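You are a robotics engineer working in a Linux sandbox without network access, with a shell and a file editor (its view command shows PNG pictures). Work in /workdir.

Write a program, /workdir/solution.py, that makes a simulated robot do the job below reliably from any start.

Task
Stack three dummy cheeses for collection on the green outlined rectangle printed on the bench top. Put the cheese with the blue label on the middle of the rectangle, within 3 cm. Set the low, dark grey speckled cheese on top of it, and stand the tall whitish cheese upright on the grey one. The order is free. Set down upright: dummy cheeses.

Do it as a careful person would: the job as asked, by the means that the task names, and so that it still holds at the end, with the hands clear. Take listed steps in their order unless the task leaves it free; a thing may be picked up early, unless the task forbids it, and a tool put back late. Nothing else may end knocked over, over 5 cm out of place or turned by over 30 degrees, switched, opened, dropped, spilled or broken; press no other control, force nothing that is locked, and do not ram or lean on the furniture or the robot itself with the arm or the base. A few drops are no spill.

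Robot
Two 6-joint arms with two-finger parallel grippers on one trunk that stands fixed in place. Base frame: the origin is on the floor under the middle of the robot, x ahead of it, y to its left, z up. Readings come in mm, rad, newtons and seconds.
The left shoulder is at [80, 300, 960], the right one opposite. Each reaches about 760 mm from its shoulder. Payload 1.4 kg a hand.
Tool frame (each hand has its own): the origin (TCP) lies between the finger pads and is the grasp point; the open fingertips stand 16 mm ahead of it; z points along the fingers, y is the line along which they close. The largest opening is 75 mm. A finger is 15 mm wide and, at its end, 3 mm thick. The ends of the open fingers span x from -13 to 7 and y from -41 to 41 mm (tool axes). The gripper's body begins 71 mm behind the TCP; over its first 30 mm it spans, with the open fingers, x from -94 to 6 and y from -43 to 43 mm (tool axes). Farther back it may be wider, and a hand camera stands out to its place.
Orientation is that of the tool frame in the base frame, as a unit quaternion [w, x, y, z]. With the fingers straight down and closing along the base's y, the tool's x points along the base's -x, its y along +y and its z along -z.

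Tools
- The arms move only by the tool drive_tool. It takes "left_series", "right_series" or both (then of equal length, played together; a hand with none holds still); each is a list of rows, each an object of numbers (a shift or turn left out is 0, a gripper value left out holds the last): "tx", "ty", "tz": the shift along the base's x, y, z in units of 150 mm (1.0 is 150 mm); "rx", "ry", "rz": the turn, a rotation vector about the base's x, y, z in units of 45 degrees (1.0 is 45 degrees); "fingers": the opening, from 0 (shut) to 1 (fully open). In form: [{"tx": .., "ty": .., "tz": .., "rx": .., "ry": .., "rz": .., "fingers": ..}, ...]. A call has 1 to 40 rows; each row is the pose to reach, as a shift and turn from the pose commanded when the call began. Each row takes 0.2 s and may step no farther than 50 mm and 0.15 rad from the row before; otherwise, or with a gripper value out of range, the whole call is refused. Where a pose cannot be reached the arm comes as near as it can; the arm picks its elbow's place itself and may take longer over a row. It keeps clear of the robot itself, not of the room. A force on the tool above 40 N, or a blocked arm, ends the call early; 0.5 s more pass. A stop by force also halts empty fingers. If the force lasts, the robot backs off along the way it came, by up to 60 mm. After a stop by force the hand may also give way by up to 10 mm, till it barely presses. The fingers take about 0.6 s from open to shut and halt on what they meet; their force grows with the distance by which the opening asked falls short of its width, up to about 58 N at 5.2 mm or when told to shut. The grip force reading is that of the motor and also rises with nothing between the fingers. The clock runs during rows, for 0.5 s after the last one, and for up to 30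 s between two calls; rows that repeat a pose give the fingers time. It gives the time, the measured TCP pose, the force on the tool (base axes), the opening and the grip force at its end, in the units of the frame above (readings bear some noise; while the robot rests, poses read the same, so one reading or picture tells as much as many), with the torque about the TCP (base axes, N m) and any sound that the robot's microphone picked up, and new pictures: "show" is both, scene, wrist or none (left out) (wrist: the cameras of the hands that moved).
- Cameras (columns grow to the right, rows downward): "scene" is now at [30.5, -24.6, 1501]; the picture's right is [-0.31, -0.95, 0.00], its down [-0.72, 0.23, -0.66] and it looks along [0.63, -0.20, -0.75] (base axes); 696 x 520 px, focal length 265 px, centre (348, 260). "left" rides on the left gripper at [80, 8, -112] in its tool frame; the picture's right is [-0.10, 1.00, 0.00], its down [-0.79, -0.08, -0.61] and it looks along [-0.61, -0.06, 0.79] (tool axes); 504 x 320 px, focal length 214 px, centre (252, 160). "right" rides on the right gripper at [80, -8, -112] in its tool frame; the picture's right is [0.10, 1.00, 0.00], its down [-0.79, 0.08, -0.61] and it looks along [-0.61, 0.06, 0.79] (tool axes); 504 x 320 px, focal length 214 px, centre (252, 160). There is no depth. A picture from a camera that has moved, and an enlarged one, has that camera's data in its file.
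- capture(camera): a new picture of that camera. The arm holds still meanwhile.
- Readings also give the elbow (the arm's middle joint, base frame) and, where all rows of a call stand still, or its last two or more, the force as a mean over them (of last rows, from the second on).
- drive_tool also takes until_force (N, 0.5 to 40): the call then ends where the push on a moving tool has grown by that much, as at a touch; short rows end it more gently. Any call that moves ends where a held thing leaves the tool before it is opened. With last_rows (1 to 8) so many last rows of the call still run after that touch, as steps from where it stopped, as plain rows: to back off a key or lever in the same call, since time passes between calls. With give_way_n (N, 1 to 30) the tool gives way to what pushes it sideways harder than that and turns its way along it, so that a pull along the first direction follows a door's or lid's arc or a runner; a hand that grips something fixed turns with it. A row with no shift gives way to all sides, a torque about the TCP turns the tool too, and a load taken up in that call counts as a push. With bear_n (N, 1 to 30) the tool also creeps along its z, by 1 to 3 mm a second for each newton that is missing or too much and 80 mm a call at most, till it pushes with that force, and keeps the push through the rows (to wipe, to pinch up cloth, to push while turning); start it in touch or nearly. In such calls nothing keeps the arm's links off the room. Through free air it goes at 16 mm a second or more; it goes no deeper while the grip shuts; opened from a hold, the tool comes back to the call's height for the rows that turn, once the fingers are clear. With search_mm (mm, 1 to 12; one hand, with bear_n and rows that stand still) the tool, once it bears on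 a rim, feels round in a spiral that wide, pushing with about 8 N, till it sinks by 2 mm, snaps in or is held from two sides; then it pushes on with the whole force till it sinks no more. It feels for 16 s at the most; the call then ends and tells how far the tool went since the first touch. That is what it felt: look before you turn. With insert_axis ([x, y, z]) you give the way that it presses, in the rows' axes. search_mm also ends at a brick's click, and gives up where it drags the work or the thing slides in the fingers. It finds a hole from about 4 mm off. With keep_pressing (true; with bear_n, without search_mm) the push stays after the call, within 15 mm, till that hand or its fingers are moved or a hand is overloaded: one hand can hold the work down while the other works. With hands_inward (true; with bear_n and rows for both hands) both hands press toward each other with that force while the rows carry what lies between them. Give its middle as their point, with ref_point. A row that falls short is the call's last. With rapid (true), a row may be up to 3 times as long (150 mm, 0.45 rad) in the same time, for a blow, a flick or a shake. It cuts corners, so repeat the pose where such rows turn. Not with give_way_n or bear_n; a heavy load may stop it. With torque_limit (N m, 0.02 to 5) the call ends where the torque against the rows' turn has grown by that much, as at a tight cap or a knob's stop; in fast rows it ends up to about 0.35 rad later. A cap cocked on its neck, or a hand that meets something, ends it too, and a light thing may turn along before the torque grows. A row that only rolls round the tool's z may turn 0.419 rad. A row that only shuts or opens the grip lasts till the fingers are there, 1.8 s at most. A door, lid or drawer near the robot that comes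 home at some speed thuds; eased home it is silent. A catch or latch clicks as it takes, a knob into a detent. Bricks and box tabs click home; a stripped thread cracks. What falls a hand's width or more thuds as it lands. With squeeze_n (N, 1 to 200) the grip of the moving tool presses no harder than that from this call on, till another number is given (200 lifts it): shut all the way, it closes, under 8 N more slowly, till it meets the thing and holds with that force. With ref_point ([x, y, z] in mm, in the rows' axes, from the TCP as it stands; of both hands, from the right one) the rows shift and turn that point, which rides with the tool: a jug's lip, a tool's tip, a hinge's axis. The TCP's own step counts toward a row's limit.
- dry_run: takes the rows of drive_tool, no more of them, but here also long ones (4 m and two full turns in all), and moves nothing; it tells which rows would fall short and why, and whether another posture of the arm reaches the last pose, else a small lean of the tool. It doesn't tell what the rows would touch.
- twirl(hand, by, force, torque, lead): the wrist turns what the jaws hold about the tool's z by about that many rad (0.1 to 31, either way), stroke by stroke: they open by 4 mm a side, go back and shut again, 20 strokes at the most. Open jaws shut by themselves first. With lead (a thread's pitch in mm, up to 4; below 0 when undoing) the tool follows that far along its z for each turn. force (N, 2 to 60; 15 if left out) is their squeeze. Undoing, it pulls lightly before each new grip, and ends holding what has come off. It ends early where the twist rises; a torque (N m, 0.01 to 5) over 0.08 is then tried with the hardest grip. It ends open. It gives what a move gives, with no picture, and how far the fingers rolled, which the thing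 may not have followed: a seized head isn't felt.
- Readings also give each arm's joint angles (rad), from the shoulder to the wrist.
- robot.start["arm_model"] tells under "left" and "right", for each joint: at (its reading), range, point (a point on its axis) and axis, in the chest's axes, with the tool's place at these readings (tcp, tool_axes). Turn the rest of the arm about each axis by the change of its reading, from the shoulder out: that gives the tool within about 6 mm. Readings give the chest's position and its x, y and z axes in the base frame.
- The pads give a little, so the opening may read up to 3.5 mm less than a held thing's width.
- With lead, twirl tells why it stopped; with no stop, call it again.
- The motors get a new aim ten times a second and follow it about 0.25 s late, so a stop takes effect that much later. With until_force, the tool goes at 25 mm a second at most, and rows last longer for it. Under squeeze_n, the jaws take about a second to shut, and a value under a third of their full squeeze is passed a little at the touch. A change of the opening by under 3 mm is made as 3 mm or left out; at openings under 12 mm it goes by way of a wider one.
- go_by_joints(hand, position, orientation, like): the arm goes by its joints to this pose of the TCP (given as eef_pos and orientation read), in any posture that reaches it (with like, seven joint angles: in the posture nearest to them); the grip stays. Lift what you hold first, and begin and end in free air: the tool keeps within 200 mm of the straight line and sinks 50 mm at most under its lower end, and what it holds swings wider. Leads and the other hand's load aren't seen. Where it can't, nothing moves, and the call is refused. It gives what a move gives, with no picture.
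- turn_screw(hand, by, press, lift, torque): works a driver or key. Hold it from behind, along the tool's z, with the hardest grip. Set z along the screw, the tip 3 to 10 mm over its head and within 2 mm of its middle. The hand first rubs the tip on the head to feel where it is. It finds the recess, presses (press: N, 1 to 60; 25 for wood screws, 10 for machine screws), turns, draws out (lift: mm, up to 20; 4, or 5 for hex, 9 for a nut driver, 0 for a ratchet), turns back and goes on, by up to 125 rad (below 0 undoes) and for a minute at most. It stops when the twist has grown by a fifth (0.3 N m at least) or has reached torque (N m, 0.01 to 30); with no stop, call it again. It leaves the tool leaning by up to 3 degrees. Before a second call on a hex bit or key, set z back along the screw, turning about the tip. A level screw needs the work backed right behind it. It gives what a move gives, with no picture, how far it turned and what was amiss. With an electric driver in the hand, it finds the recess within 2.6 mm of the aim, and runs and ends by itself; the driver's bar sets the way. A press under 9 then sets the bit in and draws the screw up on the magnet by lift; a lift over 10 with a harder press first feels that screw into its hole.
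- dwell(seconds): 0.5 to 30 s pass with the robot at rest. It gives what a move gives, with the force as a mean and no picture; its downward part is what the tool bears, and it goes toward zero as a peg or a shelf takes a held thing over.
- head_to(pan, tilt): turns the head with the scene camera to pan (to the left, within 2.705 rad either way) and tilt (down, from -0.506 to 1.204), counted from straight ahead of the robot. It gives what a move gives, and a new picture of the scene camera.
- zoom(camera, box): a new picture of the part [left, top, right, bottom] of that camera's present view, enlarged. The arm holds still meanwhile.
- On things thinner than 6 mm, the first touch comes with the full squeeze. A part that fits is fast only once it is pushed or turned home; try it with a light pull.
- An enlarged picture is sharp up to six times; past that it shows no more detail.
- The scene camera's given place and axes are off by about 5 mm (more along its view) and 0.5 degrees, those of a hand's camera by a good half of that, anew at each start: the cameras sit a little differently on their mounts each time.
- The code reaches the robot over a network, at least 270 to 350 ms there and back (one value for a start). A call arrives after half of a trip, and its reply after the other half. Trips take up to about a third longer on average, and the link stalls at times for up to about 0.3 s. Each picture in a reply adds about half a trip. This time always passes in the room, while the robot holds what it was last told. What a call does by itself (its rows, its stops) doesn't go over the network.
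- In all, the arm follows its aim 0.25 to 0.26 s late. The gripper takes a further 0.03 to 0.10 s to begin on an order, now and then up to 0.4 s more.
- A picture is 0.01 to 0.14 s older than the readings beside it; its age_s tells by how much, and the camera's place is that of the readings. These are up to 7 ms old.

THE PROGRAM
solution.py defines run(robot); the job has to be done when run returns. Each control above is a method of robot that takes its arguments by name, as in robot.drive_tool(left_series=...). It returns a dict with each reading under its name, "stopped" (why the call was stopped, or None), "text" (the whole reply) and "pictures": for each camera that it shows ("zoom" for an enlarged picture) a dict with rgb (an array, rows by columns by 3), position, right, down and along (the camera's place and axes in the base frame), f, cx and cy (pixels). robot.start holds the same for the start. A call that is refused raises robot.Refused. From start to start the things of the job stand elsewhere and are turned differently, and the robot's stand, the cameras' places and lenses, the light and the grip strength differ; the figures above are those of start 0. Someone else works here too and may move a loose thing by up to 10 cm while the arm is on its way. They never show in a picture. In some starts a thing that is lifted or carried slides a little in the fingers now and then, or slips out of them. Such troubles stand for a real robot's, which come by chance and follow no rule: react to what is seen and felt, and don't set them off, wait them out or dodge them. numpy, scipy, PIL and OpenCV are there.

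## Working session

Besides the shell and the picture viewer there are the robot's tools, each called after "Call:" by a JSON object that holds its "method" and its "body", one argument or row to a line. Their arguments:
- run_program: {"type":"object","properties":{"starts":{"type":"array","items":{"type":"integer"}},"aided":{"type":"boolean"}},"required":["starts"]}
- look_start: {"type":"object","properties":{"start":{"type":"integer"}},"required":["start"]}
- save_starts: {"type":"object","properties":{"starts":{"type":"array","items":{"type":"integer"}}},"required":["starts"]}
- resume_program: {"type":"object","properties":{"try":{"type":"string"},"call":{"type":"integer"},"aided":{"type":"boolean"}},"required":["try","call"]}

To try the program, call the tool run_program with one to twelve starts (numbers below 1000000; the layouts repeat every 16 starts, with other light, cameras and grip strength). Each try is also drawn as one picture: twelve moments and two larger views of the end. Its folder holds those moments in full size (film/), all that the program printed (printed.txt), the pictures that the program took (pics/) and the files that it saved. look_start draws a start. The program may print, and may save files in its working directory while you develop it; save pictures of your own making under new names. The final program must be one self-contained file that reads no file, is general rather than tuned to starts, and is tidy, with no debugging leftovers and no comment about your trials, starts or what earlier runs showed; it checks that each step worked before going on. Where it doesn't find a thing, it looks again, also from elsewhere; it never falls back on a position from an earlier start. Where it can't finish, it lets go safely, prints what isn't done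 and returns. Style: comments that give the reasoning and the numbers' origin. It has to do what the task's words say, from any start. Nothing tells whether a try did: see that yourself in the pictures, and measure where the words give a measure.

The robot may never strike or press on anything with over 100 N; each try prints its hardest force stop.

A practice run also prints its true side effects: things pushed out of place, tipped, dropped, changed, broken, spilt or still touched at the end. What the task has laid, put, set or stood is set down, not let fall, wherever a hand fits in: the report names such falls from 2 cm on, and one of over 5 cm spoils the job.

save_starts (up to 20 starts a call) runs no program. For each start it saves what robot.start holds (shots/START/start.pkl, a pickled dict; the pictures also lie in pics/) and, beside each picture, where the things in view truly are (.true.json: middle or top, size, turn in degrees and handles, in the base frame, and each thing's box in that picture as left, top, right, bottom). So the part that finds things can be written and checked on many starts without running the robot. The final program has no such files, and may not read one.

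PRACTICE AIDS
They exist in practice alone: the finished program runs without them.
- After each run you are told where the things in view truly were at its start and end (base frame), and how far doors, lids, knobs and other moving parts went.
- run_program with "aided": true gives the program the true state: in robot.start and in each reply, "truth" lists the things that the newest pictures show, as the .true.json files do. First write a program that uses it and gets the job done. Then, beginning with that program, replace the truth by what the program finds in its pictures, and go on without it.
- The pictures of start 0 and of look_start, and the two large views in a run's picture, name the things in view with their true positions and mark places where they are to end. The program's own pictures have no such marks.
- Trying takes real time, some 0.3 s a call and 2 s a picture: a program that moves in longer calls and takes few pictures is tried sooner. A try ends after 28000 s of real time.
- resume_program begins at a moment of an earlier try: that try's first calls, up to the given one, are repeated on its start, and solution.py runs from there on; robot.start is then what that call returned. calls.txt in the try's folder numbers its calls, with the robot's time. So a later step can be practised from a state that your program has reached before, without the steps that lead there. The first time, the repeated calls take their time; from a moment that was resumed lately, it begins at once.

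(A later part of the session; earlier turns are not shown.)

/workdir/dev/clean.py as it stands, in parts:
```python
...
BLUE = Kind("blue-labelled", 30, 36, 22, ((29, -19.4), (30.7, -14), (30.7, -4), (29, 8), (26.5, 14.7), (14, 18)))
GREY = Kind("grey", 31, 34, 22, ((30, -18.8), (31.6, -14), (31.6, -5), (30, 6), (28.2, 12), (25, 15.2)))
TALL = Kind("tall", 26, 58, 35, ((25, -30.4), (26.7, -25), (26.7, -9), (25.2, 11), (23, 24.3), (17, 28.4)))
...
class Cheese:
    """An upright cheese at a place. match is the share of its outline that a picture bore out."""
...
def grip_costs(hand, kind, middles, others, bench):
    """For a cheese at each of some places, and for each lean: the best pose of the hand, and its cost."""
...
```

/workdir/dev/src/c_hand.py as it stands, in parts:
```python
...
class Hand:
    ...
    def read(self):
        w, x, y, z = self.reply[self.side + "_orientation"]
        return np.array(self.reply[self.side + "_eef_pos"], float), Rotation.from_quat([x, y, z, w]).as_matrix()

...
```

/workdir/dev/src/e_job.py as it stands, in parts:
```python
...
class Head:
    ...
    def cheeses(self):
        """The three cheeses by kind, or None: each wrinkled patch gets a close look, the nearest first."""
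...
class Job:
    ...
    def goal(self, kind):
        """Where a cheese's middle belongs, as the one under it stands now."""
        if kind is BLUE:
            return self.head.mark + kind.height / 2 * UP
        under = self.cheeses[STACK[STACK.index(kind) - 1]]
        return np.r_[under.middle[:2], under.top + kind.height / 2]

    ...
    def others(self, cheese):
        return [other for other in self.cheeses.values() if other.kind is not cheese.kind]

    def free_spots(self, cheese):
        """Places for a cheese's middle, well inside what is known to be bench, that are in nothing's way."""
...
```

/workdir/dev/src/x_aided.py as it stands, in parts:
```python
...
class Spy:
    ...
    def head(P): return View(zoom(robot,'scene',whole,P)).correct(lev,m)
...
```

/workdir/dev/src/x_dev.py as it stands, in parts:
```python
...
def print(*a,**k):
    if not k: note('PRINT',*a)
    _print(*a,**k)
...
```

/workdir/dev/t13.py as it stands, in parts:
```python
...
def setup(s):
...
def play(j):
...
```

```bash
cd /workdir/dev; cat src/a_view.py src/b_cheese.py
```

```text
import collections
import itertools

import cv2
import numpy as np
from scipy import ndimage
from scipy.optimize import least_squares
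from scipy.spatial.transform import Rotation

UP = np.array([0.0, 0.0, 1.0])


# ---------------------------------------------------------------- pictures

def turn(vector):
    """The matrix (or matrices) of a rotation vector (or several)."""
    return Rotation.from_rotvec(vector).as_matrix()


def heading(angle):
    """The level unit vector at an angle from the base's x."""
    return np.stack([np.cos(angle), np.sin(angle), np.zeros_like(angle)], -1)


def unit(vectors):
    return vectors / np.maximum(np.linalg.norm(vectors, axis=-1, keepdims=True), 1e-9)


def grid(*axes):
    """All combinations of the given values, one to a row."""
    return np.array(list(itertools.product(*axes)), float)


def around(points, margin):
    """The corners of a cube about each of some points."""
    return (np.reshape(points, (-1, 1, 3)) + grid(*[(-margin, margin)] * 3)).reshape(-1, 3)


def blur(image, sigma):
    return cv2.GaussianBlur(image, (0, 0), max(sigma, 0.3))


def disc(width):
    return cv2.getStructuringElement(cv2.MORPH_ELLIPSE, (max(3, int(width) | 1),) * 2)


def sample(image, pixels, outside=0.0):
    """A one-channel image's values at (column, row) places."""
    return ndimage.map_coordinates(image, [pixels[..., 1], pixels[..., 0]], order=1, cval=outside)


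class View:
    """A picture with its pinhole camera."""

    def __init__(self, picture):
        self.rgb = np.asarray(picture["rgb"], np.float32)
        self.at = np.array(picture["position"], float)
        self.axes = np.array([picture["right"], picture["down"], picture["along"]], float)
        self.f = picture["f"]
        # The camera's centre counts from the picture's edge, arrays from a pixel's middle.
        self.centre = np.array([picture["cx"], picture["cy"]]) - 0.5

    def correct(self, rotation, pivot, shift=0.0):
        """Turn the camera about a point, then shift it."""
        self.at = pivot + rotation @ (self.at - pivot) + shift
        self.axes = self.axes @ rotation.T
        return self

    def pixel(self, points):
        seen = (points - self.at) @ self.axes.T
        return self.centre + self.f * seen[..., :2] / np.maximum(seen[..., 2:], 1.0)

    def ray(self, pixels):
        flat = (np.asarray(pixels) - self.centre) / self.f
        return flat @ self.axes[:2] + self.axes[2]

    def on_level(self, pixels, height):
        ray = self.ray(pixels)
        return self.at + ray * (height - self.at[2]) / ray[..., 2:]

    def scale(self, point):
        """Pixels to the millimetre at a point."""
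        return self.f / max((point - self.at) @ self.axes[2], 1.0)

    def holds(self, pixels, border=2):
        return np.all((pixels > border) & (pixels < np.array(self.rgb.shape[1::-1]) - 1 - border), -1)


def zoom(robot, camera, whole, points):
    """An enlarged picture of the part of a camera's whole view that holds some points."""
    size = np.array(whole.rgb.shape[1::-1], float)
    pixels = np.clip(whole.pixel(points), 0, size)
    # Keep the picture's shape; past six times it shows no more.
    box = size * np.clip((np.ptp(pixels, axis=0) / size).max(), 1 / 6, 1)
    corner = np.clip((pixels.min(0) + pixels.max(0) - box) / 2, 0, size - box)
    return robot.zoom(camera=camera, box=np.rint(np.r_[corner, corner + box]).astype(int).tolist())["pictures"]["zoom"]


# ----------------------------------------------------------- the rectangle

# The printed outline measures 210 x 160 mm between the middles of its 4 mm lines.
# Being flat and of known size, it is also the gauge for the bench's height and the hands' errors.
MARK_HALF = np.array([105.0, 80.0])
MARK_LINE = 4.0


def outline_samples(count=24):
    """Points on the outline, clear of its corners, and the line's direction at each."""
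    corners = np.c_[MARK_HALF * [(1, 1), (-1, 1), (-1, -1), (1, -1)], np.zeros(4)]
    sides = np.roll(corners, -1, 0) - corners
    points = corners[:, None] + np.linspace(0.06, 0.94, count)[:, None] * sides[:, None]
    return points.reshape(-1, 3), np.repeat(unit(sides), count, 0)


OUTLINE, OUTLINE_WAY = outline_samples()


def green_ink(view, scale):
    """How much each pixel looks like a thin green line on a pale, plain ground (0 to 1)."""
    light = np.log(blur(view.rgb, 0.6) + 10)
    ground = cv2.morphologyEx(light, cv2.MORPH_CLOSE, disc(2 * MARK_LINE * scale + 5))
    red, green, _ = np.moveaxis(ground - light, -1, 0)
    # Green ink takes up to a third less of the green than of the red; grey lines take both alike.
    # The cameras smear colour more than brightness, so colour only gates the line.
    ink = red * np.clip(8 * blur(red - green, 1.5) / (blur(red, 1.5) + 0.02), 0, 1)
    pale = (ground.min(-1) > np.log(90)) & (np.ptp(ground, axis=-1) < 0.35)
    return np.tanh(3 * ink) * pale


def fit_outline(view, ink, rotation, middle):
    """Pull a guessed pose of the rectangle onto the ink: (share of it on ink, rotation, middle)."""
    width = max(MARK_LINE * view.scale(middle), 2.5)
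    share = 0.0
    for span in (3.0, 2.0, 1.4, 1.4):
        points = OUTLINE @ rotation.T
        pixels = view.pixel(middle + points)
        across = unit(view.pixel(middle + points + OUTLINE_WAY @ rotation.T) - pixels)[:, ::-1] * [1, -1]
        steps = np.linspace(-span * width, span * width, 41)
        profile = sample(ink, pixels[:, None] + steps[:, None] * across[:, None])
        found = (profile.max(1) > 0.2) & view.holds(pixels, width)
        if found.sum() < 20:
            return 0.0, rotation, middle
        weight = np.maximum(profile - 0.5 * profile.max(1, keepdims=True), 0)[found]
        lines = pixels[found] + across[found] * (weight @ steps / weight.sum(1))[:, None]

        def misses(change):
            moved = view.pixel(middle + change[3:] + points[found] @ turn(change[:3]).T)
            # The small pull toward no change only matters where whole sides are hidden.
            return np.r_[((moved - lines) * across[found]).sum(1), 10 * change[:3], 0.03 * change[3:]]

        fit = least_squares(misses, np.zeros(6), loss="cauchy", f_scale=0.1 * span * width,
                            x_scale=[0.01] * 3 + [1] * 3)
        rotation, middle = turn(fit.x[:3]) @ rotation, middle + fit.x[3:]
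        share = np.sum(np.abs(fit.fun[:-6]) < 0.25 * width) / len(OUTLINE)
    return share, rotation, middle


def search_outline(view):
    """Find the rectangle anywhere within the arms' reach in a head picture, as fit_outline gives it."""
    ink = green_ink(view, view.f / 800)
    cell = 4.0
    xs, ys = np.arange(100, 950, cell), np.arange(-750, 750, cell)
    guesses = []
    # Work benches are about this high; the fit then gets the height from the outline's size.
    for height in (870, 900, 930, 960, 990):
        places = np.stack([*np.meshgrid(xs, ys, indexing="ij"), np.full((len(xs), len(ys)), height)], -1)
        plan = blur(sample(ink, view.pixel(places)), 1.0)
        for yaw in np.radians(np.arange(0, 180, 4)):
            stencil = np.zeros((71, 71), np.float32)
            cells = np.rint((OUTLINE @ turn(yaw * UP).T)[:, :2] / cell).astype(int) + 35
            stencil[cells[:, 0], cells[:, 1]] = 1
            match = cv2.filter2D(plan, -1, stencil, borderType=cv2.BORDER_CONSTANT)
            guesses.append((match.max(), yaw, places.reshape(-1, 3)[match.argmax()]))
    guesses.sort(key=lambda guess: -guess[0])
    return max((fit_outline(view, ink, turn(yaw * UP), middle) for _, yaw, middle in guesses[:4]),
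               key=lambda fit: fit[0])


def sight_outline(view, rotation, middle, tcp):
    """Find the rectangle in a hand's picture, which may be off by some degrees about the TCP."""
    ink = green_ink(view, 1.5 * view.scale(middle))
    errors = grid(*[np.radians(np.arange(-9, 10, 1.5))] * 3, *[(-8, 0, 8)] * 3)
    turns = turn(errors[:, :3])
    middles = tcp + turns @ (middle - tcp) + errors[:, 3:]
    points = middles[:, None] + OUTLINE[::3] @ np.swapaxes(turns @ rotation, 1, 2)
    match = sample(blur(cv2.dilate(ink, disc(5)), 2.0), view.pixel(points)).sum(1)
    return max((fit_outline(view, ink, turns[i] @ rotation, middles[i]) for i in np.argsort(-match)[:40:4]),
               key=lambda fit: fit[0])



# ----------------------------------------------------------------- cheeses

def barrel(side):
    """Points on a round body, from (radius, height over its middle) along its side."""
    radius, height = np.array(side, float).T[..., None, None]
    return (radius * heading(np.linspace(0, 2 * np.pi, 32, endpoint=False)) + height * UP).reshape(-1, 3)


# The dummies' sizes in mm. grip is the TCP's height over the base: a little over the middle, so that
# a cheese hangs level and the fingertips stay over its base. The sides were fitted to outlines in pictures.
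Kind = collections.namedtuple("Kind", "name radius height grip side")
BLUE = Kind("blue-labelled", 30, 36, 22, ((29, -19.4), (30.7, -14), (30.7, -4), (29, 8), (26.5, 14.7), (14, 18)))
GREY = Kind("grey", 31, 34, 22, ((30, -18.8), (31.6, -14), (31.6, -5), (30, 6), (28.2, 12), (25, 15.2)))
TALL = Kind("tall", 26, 58, 35, ((25, -30.4), (26.7, -25), (26.7, -9), (25.2, 11), (23, 24.3), (17, 28.4)))
STACK = (BLUE, GREY, TALL)


class Cheese:
    """An upright cheese at a place. match is the share of its outline that a picture bore out."""

    def __init__(self, kind, middle, match=0.0):
        self.kind, self.middle, self.match = kind, np.array(middle, float), match
        self.spread = kind.radius
        self.base, self.top = self.middle[2] + np.array([-0.5, 0.5]) * kind.height
        self.skin = self.middle + barrel(kind.side)

    def moved(self, by, match=0.0):
        return Cheese(self.kind, self.middle + by, match)

    def distance(self, point):
        """How far a point (or several) lies from the cheese's axis."""
        return np.linalg.norm((point - self.middle)[..., :2], axis=-1)

    def stands_on(self, other):
        return self.distance(other.middle) < other.spread and abs(self.base - other.top) < 6

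    def silhouette(self, view):
        return cv2.convexHull(view.pixel(self.skin).astype(np.float32))[:, 0]

    def rim(self, view, count=64):
        """Evenly spread pixels on the silhouette, and the way out of it at each."""
        corners = self.silhouette(view)
        corners = np.r_[corners, corners[:1]]
        along = np.r_[0, np.cumsum(np.linalg.norm(np.diff(corners, axis=0), axis=1))]
        places = np.linspace(0, along[-1], count, endpoint=False)
        pixels = np.stack([np.interp(places, along, values) for values in corners.T], -1)
        return pixels, unit(np.roll(pixels, -1, 0) - np.roll(pixels, 1, 0))[:, ::-1] * [1, -1]

    def mask(self, view):
        blank = np.zeros(view.rgb.shape[:2], np.uint8)
        return cv2.fillConvexPoly(blank, np.rint(self.silhouette(view)).astype(np.int32), 1)

    def unhidden(self, view, others):
        """The part of a picture in which no other cheese can hide this one."""
        hidden = np.zeros(view.rgb.shape[:2], np.uint8)
        for other in others:
            if np.linalg.norm(other.middle - view.at) < np.linalg.norm(self.middle - view.at):
                hidden |= other.mask(view)
        return 1 - cv2.dilate(hidden, disc(4 * view.scale(self.middle)))


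# Edges are looked for on lines across the expected outline, at these millimetres from it.
ACROSS_STEP = 0.4
ACROSS = ACROSS_STEP * np.arange(-75, 76)
GOOD_MATCH = 0.24  # a cheese's true outline scores 0.3 to 0.6, bare bench under 0.1


def rind_edges(view, tones, unhidden, cheese):
    """How much each place across an outline looks like the rind's end: an edge, wrinkled inside, plain outside.

    That holds in any light, whereas a cheese may look darker or paler than the bench.
    """
    scale = view.scale(cheese.middle)
    pixels, outward = cheese.rim(view)
    lines = pixels[:, None] + scale * ACROSS[:, None] * outward[:, None]
    aside = 0.8 * scale * outward[:, None, ::-1] * [1, -1]
    colours = np.mean([cv2.remap(tones, (lines + side * aside).astype(np.float32), None, cv2.INTER_LINEAR,
                                 borderMode=cv2.BORDER_REPLICATE) for side in (-1, 0, 1)], 0)
    slope = np.sqrt((np.gradient(colours, ACROSS_STEP, axis=1) ** 2).mean(-1))
    outside = np.roll(ndimage.uniform_filter1d(slope, 7, axis=1), -7, 1)
    inside = np.roll(ndimage.uniform_filter1d(slope, 13, axis=1), 10, 1)
    peak = slope / (ndimage.maximum_filter1d(slope, 7, axis=1) + 1e-6)
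    # Grain changes the light by under 1.5 % a millimetre, wrinkles and true edges by over 3 %.
    edges = peak * np.maximum(slope - outside, 0) / (slope + outside + 0.03) * np.minimum(inside / 0.015, 1)
    seen = view.holds(pixels, 4 * scale) & (sample(unhidden, pixels) > 0)
    return pixels, outward, edges * seen[:, None], seen


def trace_ring(edges):
    """The smooth closed line within 5 mm of the expected outline that gathers most edge: (offsets, strengths)."""
    near = np.abs(ACROSS) <= 5
    offsets, count = ACROSS[near], len(edges)
    gains = edges[:, near] - 0.006 * offsets ** 2
    bends = 0.15 * (offsets[:, None] - offsets) ** 2
    totals, sources = np.zeros(len(offsets)), []
    # Twice round, keeping the middle, so that the line has no loose ends.
    for gain in np.r_[gains, gains]:
        sources.append((totals - bends).argmax(1))
        totals = (totals - bends).max(1) + gain
    line = [totals.argmax()]
    for source in sources[:0:-1]:
        line.append(source[line[-1]])
    line = np.roll(line[::-1][count // 2:count // 2 + count], count // 2)
    return offsets[line], np.maximum(gains[np.arange(count), line], 0)


def fit_cheese(view, cheese, others):
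    """Find a cheese within 14 mm, across the view, of where it is expected. Its size gives its distance."""
    scale = view.scale(cheese.middle)
    light = np.log(view.rgb + 15)
    # Colour counts threefold, as shadows have none.
    tones = blur(3 * light - 2 * light.mean(-1, keepdims=True), max(0.8, 0.35 * scale))
    unhidden = cheese.unhidden(view, others)

    _, outward, edges, _ = rind_edges(view, tones, unhidden, cheese)
    edges = ndimage.gaussian_filter1d(edges, 3, axis=1)
    sight = unit(cheese.middle - view.at)
    level = unit(np.cross(sight, UP))
    shifts = grid(*[np.arange(-14, 15)] * 2) @ [level, np.cross(sight, level)]
    offsets = (view.pixel(cheese.middle + shifts) - view.pixel(cheese.middle)) @ outward.T / scale
    places = np.searchsorted(ACROSS[:-1], offsets + np.array([-1.5, 0, 1.5])[:, None, None])
    cheese = cheese.moved(shifts[edges[np.arange(len(edges)), places].sum(-1).max(0).argmax()])

    for _ in range(2):
        pixels, outward, edges, seen = rind_edges(view, tones, unhidden, cheese)
        offsets, strengths = trace_ring(edges)
        extent = (pixels * outward).sum(1) + offsets * view.scale(cheese.middle)

        def misses(shift):
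            return ((view.pixel(cheese.skin + shift) @ outward.T).max(0) - extent) / scale

        # The small pull toward no change only matters where most of the outline is hidden.
        shift = least_squares(lambda shift: np.r_[np.sqrt(strengths) * misses(shift), 0.01 * shift], np.zeros(3),
                              loss="soft_l1", f_scale=0.7).x
        borne_out = (strengths / (1 + (misses(shift) / 1.5) ** 4))[seen]
        if len(borne_out) < 20:
            return cheese.moved(0.0)
        # A wrong shape can follow most of an outline, so the weakest fifth counts as much as the whole.
        weakest = ndimage.uniform_filter1d(borne_out, 13, mode="wrap").min()
        cheese = cheese.moved(shift, (borne_out.mean() + weakest) / 2)
    return cheese


def label_blue(rgb):
    """Where a picture has the label's strong blue."""
    red, green, blue = np.moveaxis(rgb, -1, 0)
    return (blue > 1.5 * red + 10) & (blue > 1.25 * green + 10)


def wrinkled_patches(view, bare):
    """Cheese-sized patches of pale, wrinkled surface in a head picture, each as bench points behind it.

    bare holds points of the bare bench, which show its colour and the camera's grain.
    """
    scale, bench, bare = view.scale(bare.mean(0)), bare[0, 2], view.pixel(bare)
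    down, right = np.gradient(scale * np.log(blur(view.rgb.mean(-1), 0.7 * scale) + 15))
    xx, yy, xy = (blur(product, 3 * scale) for product in (right * right, down * down, right * down))
    # Wrinkles slope every way, so take the weakest direction: straight edges have nothing there.
    wrinkle = np.sqrt(np.maximum((xx + yy) / 2 - np.hypot((xx - yy) / 2, xy), 0))
    tone = np.log(blur(view.rgb, 2 * scale) + 15)
    tone -= [np.median(sample(tone[..., channel], bare)) for channel in range(3)]
    # The cheeses reach 0.01 to 0.09. Trays are more strongly coloured, arms and drawers darker.
    rind = (wrinkle > max(0.007, 2.5 * np.median(sample(wrinkle, bare)))) & (np.ptp(tone, axis=-1) < 0.42)
    cover = blur((rind & (tone.mean(-1) > -1.0) | label_blue(view.rgb)).astype(np.float32), 4 * scale) > 0.5
    # The smallest cheese is 26 mm from middle to rim; lettering and handles are thinner.
    depth = ndimage.distance_transform_edt(cv2.morphologyEx(cover.astype(np.uint8), cv2.MORPH_CLOSE, disc(14 * scale)))
    depth *= (blur(tone.mean(-1), 13 * scale) > -0.65) / scale
    labels, count = ndimage.label(depth > 19)
    patches = [[] for _ in range(count)]
    while depth.max() > 19:
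        column, row = cv2.minMaxLoc(depth)[3]
        patches[labels[row, column] - 1].append((column, row))
        cv2.circle(depth, (column, row), int(18 * scale), 0, -1)
    return [view.on_level(np.array(pixels), bench) for pixels in patches if pixels]


def colours_of(view, cheese, others):
    """A cheese's yellowness (log of red and green over blue), and its shares of label and of other strong colour."""
    inner = cv2.erode(cheese.mask(view), disc(4 * view.scale(cheese.middle))) & cheese.unhidden(view, others)
    rgb = view.rgb[inner > 0]
    if len(rgb) < 50:
        return 0.0, 0.0, 1.0
    red, green, blue = np.log(rgb + 15).T
    label = label_blue(rgb)
    return np.percentile((red + green) / 2 - blue, 70), label.mean(), np.mean(
        ~label & (np.abs(red - green - np.median(red - green)) > 0.17))


# The ways in which the cheeses can stand on one another, from the top down.
PILES = [pile for count in (1, 2, 3) for pile in itertools.permutations(STACK, count) if TALL not in pile[1:]]


def fit_pile(view, kinds, behind):
    """The pile of these kinds that stands before a bench point, as (cheese, yellowness); None if it doesn't."""
    pile, yellows = [], []
    for index, kind in enumerate(kinds):
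        level = behind[2] + sum(lower.height for lower in kinds[index:]) - kind.height / 2
        guess = np.r_[pile[-1].middle[:2], level] if pile else view.on_level(view.pixel(behind), level)
        seen = fit_cheese(view, Cheese(kind, guess), pile)
        # Its size gives its height to about 4 mm, which tells the storey; the storey then gives it exactly.
        if seen.match < GOOD_MATCH or abs(seen.middle[2] - level) > 16:
            return None
        cheese = Cheese(kind, view.on_level(view.pixel(seen.middle), level), seen.match)
        yellow, label, foreign = colours_of(view, cheese, pile)
        # Where nothing covers it, the label fills 9 to 20 % of its cheese.
        if foreign > 0.06 or not (pile[-1].stands_on(cheese) if pile else (label > 0.03) == (kind is BLUE)):
            return None
        pile, yellows = pile + [cheese], yellows + [yellow]
    return list(zip(pile, yellows))


def choose_piles(piles, eye):
    """The three cheeses by kind, from the piles that best explain what an eye sees; None unless all show."""
    def same_place(one, other):
        """Whether two piles claim the same part of the picture: middles under 35 mm apart across the view."""
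        return any(np.linalg.norm(np.cross(unit(a.middle - eye), b.middle - eye)) < 35 for a, _ in one for b, _ in other)

    best, most = None, 0.0
    for choice in (choice for count in (1, 2, 3) for choice in itertools.combinations(piles, count)):
        members = sum(choice, [])
        yellow = {cheese.kind: value for cheese, value in members}
        if not len(members) == len(yellow) == 3:
            continue
        # Whatever the light, the labelled cheese is yellower than the other two by 0.09 or more.
        # That names a covered one, and keeps the unlabelled yellow cheeses from passing for grey or white.
        contrast = yellow[BLUE] - max(yellow[GREY], yellow[TALL])
        worth = sum(cheese.match for cheese, _ in members) + 2 * contrast
        if contrast > 0.05 and worth > most and not any(same_place(*pair) for pair in itertools.combinations(choice, 2)):
            best, most = {cheese.kind: cheese for cheese, _ in members}, worth
    return best
```

```bash
cd /workdir/dev; cat src/x_dev.py; cat sum.sh; cat t13.py; cat mk.sh
```

```text
# ===== development logging (not part of the final program)
import pickle, time
np.set_printoptions(suppress=True,precision=1,linewidth=200)
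NAME={BLUE:'blue',GREY:'grey',TALL:'tall'}
class Spy:
    def __init__(s,r): s.r=r; s.start=r.start; s.Refused=r.Refused; s.truth={}; s.n=0; s.note(r.start)
    def note(s,o):
        t=o.get('truth') or []
        if isinstance(t,dict): t=t.get('things',[])
        for th in t: s.truth[th['name']]=th
    def __getattr__(s,n):
        def f(**k):
            o=getattr(s.r,n)(**k); s.note(o); s.n+=1
            if o.get('stopped') or 'commanded pose is now' in o['text'] or 'sound' in o['text']: note('STOP',o.get('stopped'),[l for l in o['text'].split('\n') if not l.startswith(('left_','right_','t:','chest','head'))])
            return o
        return f
    def T(s,n): return ([t for k,t in s.truth.items() if n in k and ('cheese' in k or 'mark' in k)] or [None])[0]
_out=open('notes.txt','w'); LOG=[]; G={}
def note(*a): print(G['r'].n,*a,file=_out,flush=True)
def true(k):
    r=G['r']; h=G['job'].head; g=r.T('green'); t=r.T(NAME[k])
    if not g or not t: return np.full(3,np.nan)
    dy=(np.arctan2(h.mark_axes[1,0],h.mark_axes[0,0])-np.radians(g['yaw'])+np.pi/2)%np.pi-np.pi/2
    return h.mark+turn(dy*UP)@(np.array(t['centre'])-g['top'])
def tilt(k): t=G['r'].T(NAME[k]); return t and t['tilt']
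def rec(tag,view,**k):
    h=G['job'].head
    LOG.append(dict(tag=tag,n=G['r'].n,view=dict(view.__dict__,rgb=view.rgb.astype(np.uint8)),true=h.mark is not None and {NAME[q]:true(q) for q in STACK},tilt={NAME[q]:tilt(q) for q in STACK},mark=(h.mark_axes,h.mark),**k))
def wrap(cls,name,after=None,before=None):
    f=getattr(cls,name)
    def g(s,*a,**k):
        if before: before(s,*a)
        o=f(s,*a,**k)
        if after: after(s,o,*a)
        return o
    setattr(cls,name,g)
def rel(h,v): return v@turn(h.pose()[3]*UP)
wrap(Job,'__init__',lambda s,o,r:G.update(job=s))
wrap(Head,'look',lambda s,o,p:rec('head',o))
wrap(Hand,'look',lambda s,o,p:G.update(view=o))
def _sight(s,o,cs,others):
    rec('sight',G['view'],guess=[(NAME[c.kind],c.middle) for c in cs],others=[(NAME[c.kind],c.middle) for c in others])
    for c,g in zip(o,cs): note('   sight',NAME[c.kind],f'q{c.match:.2f}','vs guess',rel(s,c.middle-g.middle),'vs true',rel(s,c.middle-true(c.kind)),'vs tcp',rel(s,c.middle-s.tcp()),'tilt',tilt(c.kind))
wrap(Hand,'sight',_sight)
wrap(Hand,'calibrate',lambda s,o,*a:note(s.side,o,'twist',Rotation.from_matrix(s.twist).as_rotvec(degrees=True),'drift',s.drift,'mount',s.mount))
wrap(Hand,'follow',lambda s,o,p,*a:note('      to',np.atleast_2d(p)[-1,:3],'off',rel(s,s.tcp()-np.atleast_2d(p)[-1,:3]),'trim',rel(s,s.trim),'z',round(s.tcp()[2],1),'F',s.reply[s.side+'_ft_force'],s.opening()))
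wrap(Hand,'fingers',lambda s,o,*a:note('   fingers',s.opening()))
wrap(Hand,'touch_down',lambda s,o,p:note('   touched',rel(s,s.tcp()-p[:3])),lambda s,p:note('   touch_down',p[:3]))
wrap(Job,'survey',lambda s,o:note('SURVEY',round(time.process_time()),*[f"{NAME[k]} {c.middle-s.head.mark} q{c.match:.2f} err{c.middle-true(k)} t{tilt(k)}|" for k,c in s.cheeses.items()]))
wrap(Job,'transfer',None,lambda s,c,h,a,b:note('MOVE',NAME[c.kind],h.side,a[:3],np.degrees(a[3:]),b[:3],np.degrees(b[3:]),'reach',h.reach_left(np.array([a,b]))))
_print=print
def print(*a,**k):
    if not k: note('PRINT',*a)
    _print(*a,**k)
_run=run
def run(robot):
    G['r']=Spy(robot)
    try: _run(G['r'])
    finally: pickle.dump(LOG,open('log.pkl','wb'))
#!/bin/sh
for d in "$@"; do echo "== $d"; grep -h "SURVEY\|MOVE\|PRINT\|STOP\|False" $d/notes.txt | sed 's/  */ /g; s/\[ /[/g; s/ \]/]/g; s/ err\[[^]]*\]//g; s/ t0//g' | cut -c1-170; done
# offline planning over the 16 saved layouts
exec(open('clean.py').read())
import pickle,json,glob,time
np.set_printoptions(suppress=True,precision=0)
class R: pass
def setup(s):
    r=R(); r.start=pickle.load(open(f'/workdir/shots/{s}/start.pkl','rb')); T={}
    for f in glob.glob(f'/workdir/shots/{s}/pics/*.true.json'):
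        d=json.load(open(f))
        for t in (d['things'] if isinstance(d,dict) else d): T[t['name']]=t
    j=Job(r); g=T['green pick-up mark']; j.head.mark=np.array(g['top'],float); j.head.mark[2]=930; j.head.mark_axes=turn(np.radians(g['yaw'])*UP); j.bench=930.
    j.cheeses={k:Cheese(k,T[n]['centre']) for k,n in zip(STACK,('blue-labelled dummy cheese','ash grey dummy cheese','tall white dummy cheese'))}
    j.footing=list(j.head.mark+OUTLINE@j.head.mark_axes.T)+[c.middle for c in j.cheeses.values()]
    for h in j.hands: h.calibrated=True
    return j
def play(j):
    out=[]
    for i in range(10):
        if not j.misplaced(): return True,out
        try: c,h,a,b=j.next_move()
        except Trouble as e: return False,out+[str(e)]
        legs=carry_legs(a,b,j.others(c),930,(c.spread,c.kind.grip))
        out.append(f"{c.kind.name[0]}{h.side[0]} l{np.degrees(a[4]):.0f} "+','.join(f"{l[0,2]-930-c.kind.grip:.0f}x{5*len(l)}" for l in legs))
        j.cheeses[c.kind]=c.moved((b-a)[:3])
    return False,out
if __name__=='__main__':
  for s in range(16):
    t=time.time(); print(s,*play(setup(s)),round(time.time()-t,1))
#!/bin/sh
cd /workdir/dev/src
cat a_view.py b_cheese.py c_hand.py d_plan.py e_job.py > ../clean.py
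if [ "$1" = dev ]; then cat ../clean.py x_dev.py $2 > /workdir/solution.py; else cp ../clean.py /workdir/solution.py; fi
python3 -c "import ast;ast.parse(open('/workdir/solution.py').read())" && wc -l /workdir/solution.py
```

```bash
cd /workdir; dev/sum.sh runs/009_start17
```

```text
== runs/009_start17
24 SURVEY 7 blue [-40.3 89.5 18.] q0.58| grey [-70.3 175.5 17.] q0.52| tall [-36.3 280.9 29.] q0.43|
24 MOVE blue right [582.6 -24. 945.9] [57.8 46.] [622.9 -113.5 945.9] [18.3 46.] reach [34.1 58.5]
26 PRINT Looking again, because the blue-labelled cheese is not where it was.
33 SURVEY 12 blue [-57.7 12.9 18.] q0.44| grey [-70.2 175.5 17.] q0.51| tall [-36.5 280.8 29.] q0.40|
33 MOVE blue right [565.2 -100.7 945.9] [21.5 46.] [622.9 -113.5 945.9] [18.3 46.] reach [103.2 58.5]
62 SURVEY 16 blue [2.1 4.8 18.] q0.55| grey [-70.2 175.5 17.] q0.50| tall [-36.2 280.8 29.] q0.40|
62 MOVE grey right [552.7 62. 945.9] [36.3 46.] [624.9 -108.8 981.9] [18.7 46.] reach [40.2 39.5]
76 STOP stopped in row 7 (right hand): the held thing left the tool; the commanded pose is now the measured one ["right joints allow a turn about the tool's z of: [2.094,
76 PRINT Looking again, because the right hand ended 17 mm from its goal (stopped in row 7 (right hand): the held thing left the tool; the commanded pose is now the measu
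82 SURVEY 20 blue [2.4 3.7 18.] q0.40| grey [-15.2 62.3 17.] q0.61| tall [-36.2 280.9 29.] q0.46|
82 MOVE tall left [586.7 167.4 958.9] [-14.1 48.] [582.9 106.5 958.9] [-20.3 48.] reach [89. 76.5]
110 SURVEY 24 grey [-15.1 62.3 17.] q0.55| blue [2.5 3.8 18.] q0.39| tall [-41.2 225.7 29.] q0.48|
110 MOVE tall left [581.7 112.1 958.9] [-19.8 48.] [602.9 86.5 958.9] [-21.5 48.] reach [79.2 53.3]
137 SURVEY 27 grey [-15.2 62.4 17.] q0.61| blue [2.4 3.8 18.] q0.40| tall [-21.6 205.2 29.] q0.46|
137 MOVE tall left [601.3 91.7 958.9] [-21.1 46.] [582.9 66.5 958.9] [-24.1 46.] reach [47.9 54.6]
162 SURVEY 31 grey [-15.2 62.4 17.] q0.61| blue [2.2 3.7 18.] q0.40| tall [-40.8 185. 29.] q0.45|
162 MOVE tall left [582.1 71.5 958.9] [-23.6 52.] [602.9 46.5 958.9] [-25. 52.] reach [82.2 55.7]
189 SURVEY 34 blue [2.4 3.8 18.] q0.39| grey [-15.2 62.3 17.] q0.62| tall [-22.3 165.1 29.] q0.43|
189 MOVE tall left [600.6 51.6 958.9] [-24.7 48.] [602.9 86.5 958.9] [-21.5 48.] reach [42.9 53.3]
217 SURVEY 38 grey [-15.1 62.3 17.] q0.55| blue [2.5 3.8 18.] q0.40| tall [-22.8 204.5 29.] q0.47|
217 MOVE tall left [600.1 91. 958.9] [-21.2 52.] [622.9 66.5 958.9] [-22.5 52.] reach [73.8 46.3]
244 SURVEY 42 grey [-15.1 62.4 17.] q0.58| blue [2.5 3.8 18.] q0.41| tall [-1. 185.2 29.] q0.45|
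244 MOVE tall left [621.9 71.7 958.9] [-22.1 50.] [602.9 46.5 958.9] [-25. 50.] reach [40.6 47.5]
273 SURVEY 46 blue [2.2 3.8 18.] q0.39| grey [-15.2 62.3 17.] q0.62| tall [-22.3 164.5 29.] q0.43|
273 MOVE tall left [600.6 51. 958.9] [-24.7 52.] [602.9 86.5 958.9] [-21.5 52.] reach [59.4 70.]
303 SURVEY 50 grey [-15.1 62.3 17.] q0.55| blue [2.5 3.7 18.] q0.40| tall [-23.2 205.3 29.] q0.44|
303 MOVE tall left [599.7 91.7 958.9] [-21.1 46.] [582.9 66.5 958.9] [-24.1 46.] reach [49.3 54.6]
332 SURVEY 54 grey [-15.2 62.3 17.] q0.62| blue [2.3 3.8 18.] q0.36| tall [-42.3 185.6 29.] q0.46|
332 MOVE tall left [580.6 72. 958.9] [-23.6 52.] [602.9 46.5 958.9] [-25. 52.] reach [83.6 55.7]
358 SURVEY 58 grey [-15.2 62.3 17.] q0.62| blue [2.4 3.8 18.] q0.38| tall [-22.7 165.2 29.] q0.46|
358 MOVE tall left [600.2 51.7 958.9] [-24.7 48.] [602.9 86.5 958.9] [-21.5 48.] reach [43.3 53.3]
387 SURVEY 63 blue [2.3 3.8 18.] q0.38| grey [-15.2 62.3 17.] q0.62| tall [-20.8 203.6 29.] q0.46|
387 PRINT Not done, because too many moves went wrong. Not seen in place: the grey, the tall cheese.
```

```bash
cd /workdir/dev; cat > t15.py <<'E'
exec(open('t13.py').read().split("if __name__")[0])
j=setup(1)
m=np.array([622.9,-113.5,930]); j.head.mark=m
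j.cheeses={BLUE:Cheese(BLUE,m+[2.4,3.7,18]),GREY:Cheese(GREY,m+[-15.2,62.3,17]),TALL:Cheese(TALL,m+[-36,281,29])}
c=j.cheeses[GREY]
for h in j.hands:
    cost,poses=grip_costs(h,GREY,np.array([c.middle,j.goal(GREY)]),j.others(c),930.)
    print(h.side,cost,np.degrees(poses[...,3]))
print(len(j.free_spots(c)))
print(play(j))
E
python3 t15.py
```

```text
right [[inf inf inf inf inf inf inf inf inf inf inf inf inf inf]
 [inf inf inf inf inf inf 29. 20. 20. 19. 19. 18. 18. 17.]] [[-26. -26. -26. -26. -26. -26. -26. -26. -26. -26. -26. -26. -26. -26.]
 [-31. -31. -31. -31. -31. -31.  19.  19.  19.  19.  19.  19.  19.  19.]]
left [[inf inf inf inf inf inf inf inf inf inf inf inf inf inf]
 [inf inf inf inf inf inf inf inf inf inf inf inf inf inf]] [[-83. -83. -83. -83. -83. -83. -83. -83. -83. -83. -83. -83. -83. -83.]
 [-86. -86. -86. -86. -86. -86. -86. -86. -86. -86. -86. -86. -86. -86.]]
28
(False, ['tl l46 16x50', 'tl l48 16x50', 'tl l44 16x50', 'tl l52 16x50', 'tl l50 16x50', 'tl l52 16x50', 'tl l50 16x50', 'tl l52 16x50', 'tl l50 16x50', 'tl l52 16x50'])
```

```bash
cd /workdir; dev/sum.sh runs/009_start39 runs/009_start24 runs/009_start26
```

```text
== runs/009_start39
22 SURVEY 7 grey [-84.4 147.5 17.] q0.49| blue [6.2 149.3 18.] q0.51| tall [-20.8 277. 29.] q0.52|
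22 MOVE blue right [631.1 36. 942.7] [20.5 52.] [624.9 -113.3 942.7] [18.3 52.] reach [18.3 83.4]
48 SURVEY 12 blue [3.6 3.1 18.] q0.55| grey [-84. 147.5 17.] q0.52| tall [-20.9 277.1 29.] q0.51|
48 MOVE grey right [540.9 34.3 942.7] [34.8 46.] [628.5 -110.2 978.7] [18.5 46.] reach [66.2 39.2]
53 PRINT Looking again, because the grey cheese is not where it was.
59 SURVEY 16 blue [3.6 3.2 18.] q0.55| grey [-44.4 70.5 17.] q0.28| tall [-20.9 277.1 29.] q0.55|
59 MOVE grey right [580.5 -42.8 942.7] [-13.7 46.] [628.6 -110.1 978.7] [18.5 46.] reach [39.3 39.1]
87 PRINT Looking again, because the blue-labelled cheese is not where it was.
94 SURVEY 21 blue [21.4 -21.8 18.] q0.51| grey [-29.1 66.3 17.] q0.49| tall [-20.9 277. 29.] q0.54|
94 MOVE grey right [595.9 -47. 942.7] [25.3 40.] [565. -33.2 942.7] [27.8 40.] reach [35.5 54.7]
119 SURVEY 25 blue [21.5 -21.8 18.] q0.51| grey [-54.9 80.3 17.] q0.47| tall [-21.2 277.1 29.] q0.54|
119 MOVE blue right [646.4 -135.1 942.7] [15.7 46.] [624.9 -113.3 942.7] [38.3 46.] reach [46.2 47.3]
146 SURVEY 29 blue [-0.1 3.5 18.] q0.56| grey [-54.8 80.5 17.] q0.46| tall [-21. 277.2 29.] q0.54|
146 MOVE grey right [570.1 -32.8 942.7] [-2.4 46.] [624.9 -109.7 978.7] [18.6 46.] reach [58.4 42.1]
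171 SURVEY 34 grey [3.5 3.5 53.] q0.60| blue [0.1 3.5 18.] q0.54| tall [-21. 277.1 29.] q0.54|
171 MOVE tall left [604. 163.8 955.7] [-14.1 44.] [585.1 66.8 955.7] [-23.9 44.] reach [48. 36.2]
198 SURVEY 38 grey [3.3 3.6 53.] q0.60| blue [0.2 3.5 18.] q0.53| tall [-36.3 182.8 29.] q0.55|
198 MOVE tall right [588.6 69.6 955.7] [35. 52.] [628.2 -109.7 1025.7] [18.5 52.] reach [31. 40.8]
226 SURVEY 45 tall [3. 2. 99.] q0.58| grey [2.9 3.6 53.] q0.58| blue [0.3 3.4 18.] q0.52|
== runs/009_start24
24 SURVEY 7 blue [11.7 133.6 18.] q0.59| grey [-69.6 176. 17.] q0.57| tall [-43.2 282.1 29.] q0.49|
24 MOVE blue left [577.6 61.7 954.8] [-4.7 48.] [565.9 -71.9 954.8] [-36.3 48.] reach [64.7 22.4]
52 SURVEY 13 blue [-0.9 4.5 18.] q0.53| grey [-69.6 176.1 17.] q0.57| tall [-43.2 282.2 29.] q0.50|
52 MOVE grey right [496.3 104.2 954.8] [42.8 46.] [565. -67.4 990.8] [24.7 46.] reach [49.5 69.9]
62 STOP stopped in row 4 (right hand): the held thing left the tool; the commanded pose is now the measured one ["right joints allow a turn about the tool's z of: [2.094,
81 PRINT Looking again, because the right hand ended 3 mm from its goal (stopped in row 4 (right hand): the held thing left the tool; the commanded pose is now the measur
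88 SURVEY 18 blue [-0.8 4.4 18.] q0.53| grey [-62.7 168.9 17.] q0.58| tall [-43. 282.4 29.] q0.48|
88 MOVE grey right [503.2 97. 954.8] [41.9 46.] [565.1 -67.5 990.8] [24.7 46.] reach [49.4 69.9]
122 SURVEY 23 grey [4. 6.8 53.] q0.56| blue [-0.1 4.6 18.] q0.52| tall [-43. 282.4 29.] q0.50|
122 MOVE tall left [522.9 210.5 967.8] [-10.9 46.] [526.7 108.3 967.8] [-22.3 46.] reach [144.9 117.8]
148 SURVEY 28 grey [4.1 6.8 53.] q0.55| blue [-0.1 4.6 18.] q0.52| tall [-41. 183.1 29.] q0.52|
148 MOVE tall right [524.9 111.1 967.8] [41.5 52.] [570. -65.1 1037.8] [24.7 52.] reach [44.9 65.4]
183 SURVEY 33 tall [4.7 5.1 99.] q0.59| grey [2.8 6.9 53.] q0.56| blue [-0.3 4.6 18.] q0.49|
== runs/009_start26
24 SURVEY 6 blue [43.7 153.2 18.] q0.52| grey [-61.8 164.7 17.] q0.47| tall [-14.2 255.9 29.] q0.47|
24 MOVE blue left [618.1 81.8 953.5] [-31.3 48.] [574.4 -71.4 953.5] [-35.8 48.] reach [62.2 32.5]
56 SURVEY 10 blue [2.6 -1.8 18.] q0.45| grey [-61.7 164.7 17.] q0.48| tall [-14.2 256. 29.] q0.39|
56 MOVE grey right [512.7 93.3 953.5] [41. 46.] [577. -73.2 989.5] [23.7 46.] reach [38.4 55.8]
74 STOP stopped in row 8 (right hand): the held thing left the tool; the commanded pose is now the measured one ["right joints allow a turn about the tool's z of: [2.094,
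74 PRINT Looking again, because the right hand ended 8 mm from its goal (stopped in row 8 (right hand): the held thing left the tool; the commanded pose is now the measur
80 SURVEY 14 grey [-2.5 0.2 53.] q0.53| blue [3.6 -1.7 18.] q0.36| tall [-14.5 255.8 29.] q0.45|
80 MOVE tall left [559.9 184.4 966.5] [-13. 56.] [571.9 -71.1 1036.5] [-35.9 56.] reach [169.1 29.9]
94 STOP stopped in row 5 (left hand): the held thing left the tool; the commanded pose is now the measured one ["left joints allow a turn about the tool's z of: [2.094, -
94 PRINT Looking again, because the left hand ended 79 mm from its goal (stopped in row 5 (left hand): the held thing left the tool; the commanded pose is now the measure
100 SURVEY 18 grey [-2.5 0.4 53.] q0.51| blue [3.3 -1.2 18.] q0.37| tall [-16.4 192.9 29.] q0.42|
100 MOVE tall left [558. 121.5 966.5] [-19.7 56.] [571.9 -71. 1036.5] [-35.9 56.] reach [155.2 30.]
128 SURVEY 23 tall [-3.8 -0.7 99.] q0.57| grey [-1.1 -0.5 53.] q0.55| blue [3.7 -1.8 18.] q0.35|
```

```bash
cd /workdir; awk '$1>=48 && $1<=94' runs/009_start39/notes.txt | sed 's/  */ /g; s/\[ /[/g; s/ \]/]/g' | cut -c1-230
```

```text
48 SURVEY 12 blue [3.6 3.1 18.] q0.55 err[-0.4 0.1 0.] t0| grey [-84. 147.5 17.] q0.52 err[-0.1 0.5 0.] t0| tall [-20.9 277.1 29.] q0.51 err[-0.1 1.1 0.] t0|
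48 MOVE grey right [540.9 34.3 942.7] [34.8 46.] [628.5 -110.2 978.7] [18.5 46.] reach [66.2 39.2]
49 to [481.9 -6.8 1012.2] off [-1.7 -1.3 1.1] trim [0. 0. 0.] z 1013.3 F [-3.7, -3.0, -1.8] 74.9
50 sight grey q0.51 vs guess [1. 2. 2.6] vs true [1.2 2.5 2.6] vs tcp [74.7 4.1 -73.] tilt 0
51 to [497.8 6.8 995.6] off [-1.9 -1.5 2.3] trim [0. 0. 0.] z 998.0 F [0.3, -0.7, 1.0] 74.9
52 to [514.1 18.1 976.5] off [-1.1 -1.3 -0.7] trim [1.5 1.2 -1.9] z 975.9 F [-3.7, -2.2, -1.4] 74.9
53 sight grey q0.12 vs guess [-16.1 -17.8 10.7] vs true [-4.3 70.8 13.2] vs tcp [17.4 -16.2 -24.9] tilt 0
53 PRINT Looking again, because the grey cheese is not where it was.
54 to [454.9 -24.4 1045.5] off [6.5 1.4 -3.9] trim [2.4 2.2 -1.4] z 1041.6 F [4.5, 2.5, 2.2] 74.9
55 to [460. -300. 1090.7] off [0.4 1. -5.4] trim [0. 0. 0.] z 1085.3 F [-0.5, 1.2, -2.4] 74.9
59 SURVEY 16 blue [3.6 3.2 18.] q0.55 err[-0.4 0.2 0.] t0| grey [-44.4 70.5 17.] q0.28 err[-0.5 0.4 0.] t0| tall [-20.9 277.1 29.] q0.55 err[-0.2 1.1 0.] t0|
59 MOVE grey right [580.5 -42.8 942.7] [-13.7 46.] [628.6 -110.1 978.7] [18.5 46.] reach [39.3 39.1]
60 to [510.6 -25.8 1012.2] off [0.6 -1.9 3.6] trim [0. 0. 0.] z 1015.8 F [0.6, -0.9, 0.1] 74.9
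61 sight grey q0.44 vs guess [-20.6 3.2 3.5] vs true [-21.1 3.5 3.5] vs tcp [50.7 4.8 -74.5] tilt 0
62 to [516.5 -23.8 993.7] off [-0.8 -1. 8.1] trim [0. 0. 0.] z 1001.9 F [1.5, 1.7, 3.3] 74.9
63 to [535.7 -28.4 974.6] off [-0.3 0.8 2.2] trim [0.6 0.8 -6.5] z 976.9 F [0.8, 2.2, 2.9] 74.9
64 sight grey q0.50 vs guess [-1.5 -1.8 1.1] vs true [-16.7 1.8 1.8] vs tcp [31.1 -2.6 -37.3] tilt 0
65 to [546.2 -32.9 963.8] off [-0.6 0.6 1.] trim [0.9 0.1 -8.3] z 964.8 F [1.4, 1.6, 2.8] 74.9
66 to [557.4 -35.6 952.7] off [-1.7 -2.3 -5.3] trim [1.3 -0.3 -9.1] z 947.4 F [-5.6, -4.4, -0.5] 74.9
67 to [565.8 -37.6 944.3] off [0.1 0.9 0.3] trim [2.7 1.5 -4.8] z 944.7 F [-2.0, -0.5, 0.3] 74.9
68 fingers 58.9
69 to [566. -36.9 960.4] off [1.1 0.4 -0.5] trim [2.6 0.8 0.] z 959.9 F [-4.0, -3.5, -3.0] 58.9
70 to [566. -36.9 960.4] off [1.1 0.5 -0.4] trim [1.7 0.5 0.4] z 960.0 F [-0.2, -0.2, -1.5] 58.9
71 to [569. -40.4 996.4] off [-1.7 0.9 -0.8] trim [1.7 0.4 0.4] z 995.6 F [-4.7, -4.1, -3.0] 58.9
72 sight grey q0.52 vs guess [20.4 -0.3 -0.7] vs true [4.9 -1.6 1.2] vs tcp [20.4 -0.3 -5.7] tilt 1
73 to [628.6 -110.1 997.] off [-0.1 -1. -0.1] trim [2.5 -1.8 1.] z 997.0 F [-8.5, -2.2, -4.1] 58.9
74 sight grey q0.32 vs guess [-5.5 -3.8 -0.8] vs true [-21. -5.9 4.5] vs tcp [-5.5 -3.8 -5.8] tilt 3
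74 sight blue q0.19 vs guess [2.4 -2.2 14.] vs true [-6.3 27.1 14.] vs tcp [2.5 -1.2 -44.2] tilt 0
75 to [628.6 -110.1 996.4] off [0.1 -1.3 -0.1] trim [2.5 -1.8 1.] z 996.3 F [-3.5, -2.2, -2.2] 58.9
76 sight grey q0.35 vs guess [-4.3 -3.5 -0.8] vs true [-19.7 -5.8 4.7] vs tcp [-4.3 -3.5 -5.8] tilt 3
77 to [580.5 -42.8 997.2] off [0.8 -2.7 -0.8] trim [2.4 0.6 1.1] z 996.4 F [5.1, 2.8, 2.0] 58.9
78 sight grey q0.45 vs guess [2.3 1.3 -1.1] vs true [-13.6 2.3 1.6] vs tcp [2.3 1.3 -6.1] tilt 1
79 to [578.7 -43.7 952.6] off [2.8 0.9 -6.4] trim [2.4 0.6 1.1] z 946.2 F [6.5, 4.9, 2.9] 58.9
80 to [578.7 -43.7 952.6] off [1.4 -0.2 -5.9] trim [0.2 -0.2 6.3] z 946.7 F [7.7, 3.9, -0.5] 58.9
81 to [578.7 -43.7 952.6] off [-1.1 -1. -5.9] trim [-1. -0. 11.] z 946.7 F [-0.3, -1.5, -2.9] 58.9
82 to [578.7 -43.7 952.6] off [-0.9 -0.8 5.4] trim [-0.1 0.8 15.8] z 958.0 F [-1.7, -0.9, -2.4] 58.9
83 sight grey q0.43 vs guess [3.4 -0.5 5.4] vs true [-11.1 2.1 7.8] vs tcp [4.9 0.8 -0.5] tilt 1
84 to [576.2 -42.6 942.] off [2.3 0.9 4.1] trim [0.7 1.4 11.5] z 946.2 F [7.4, 5.1, 1.5] 58.9
84 touch_down [576.2 -42.6 938.]
85 to [578.2 -42.3 942.8] off [1.1 1. 2.6] trim [-1.2 0.7 8.2] z 945.5 F [8.4, 4.6, 1.8] 58.9
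86 to [578.2 -42.3 940.3] off [1.2 1.1 4.9] trim [-1.2 0.7 8.2] z 945.3 F [6.5, 4.5, 2.1] 58.9
87 to [578.2 -42.3 944.3] off [1.1 0.9 1.1] trim [-1.2 0.7 8.2] z 945.5 F [2.7, 1.4, -1.9] 58.9
87 touched [3. 1.6 7.4]
87 PRINT Looking again, because the blue-labelled cheese is not where it was.
88 fingers 74.9
89 to [508.3 -25.3 1013.8] off [0.5 0.9 -3.] trim [-1.2 0.7 8.2] z 1010.8 F [-0.2, -1.2, -2.7] 74.9
90 to [460. -300. 1090.7] off [2.5 0.9 -6.2] trim [0. 0. 0.] z 1084.5 F [0.7, 0.9, -2.1] 74.9
94 SURVEY 21 blue [21.4 -21.8 18.] q0.51 err[0.4 0.2 0.] t0| grey [-29.1 66.3 17.] q0.49 err[0.9 0.2 0.] t0| tall [-20.9 277. 29.] q0.54 err[-0.1 1. 0.] t0|
94 MOVE grey right [595.9 -47. 942.7] [25.3 40.] [565. -33.2 942.7] [27.8 40.] reach [35.5 54.7]
```

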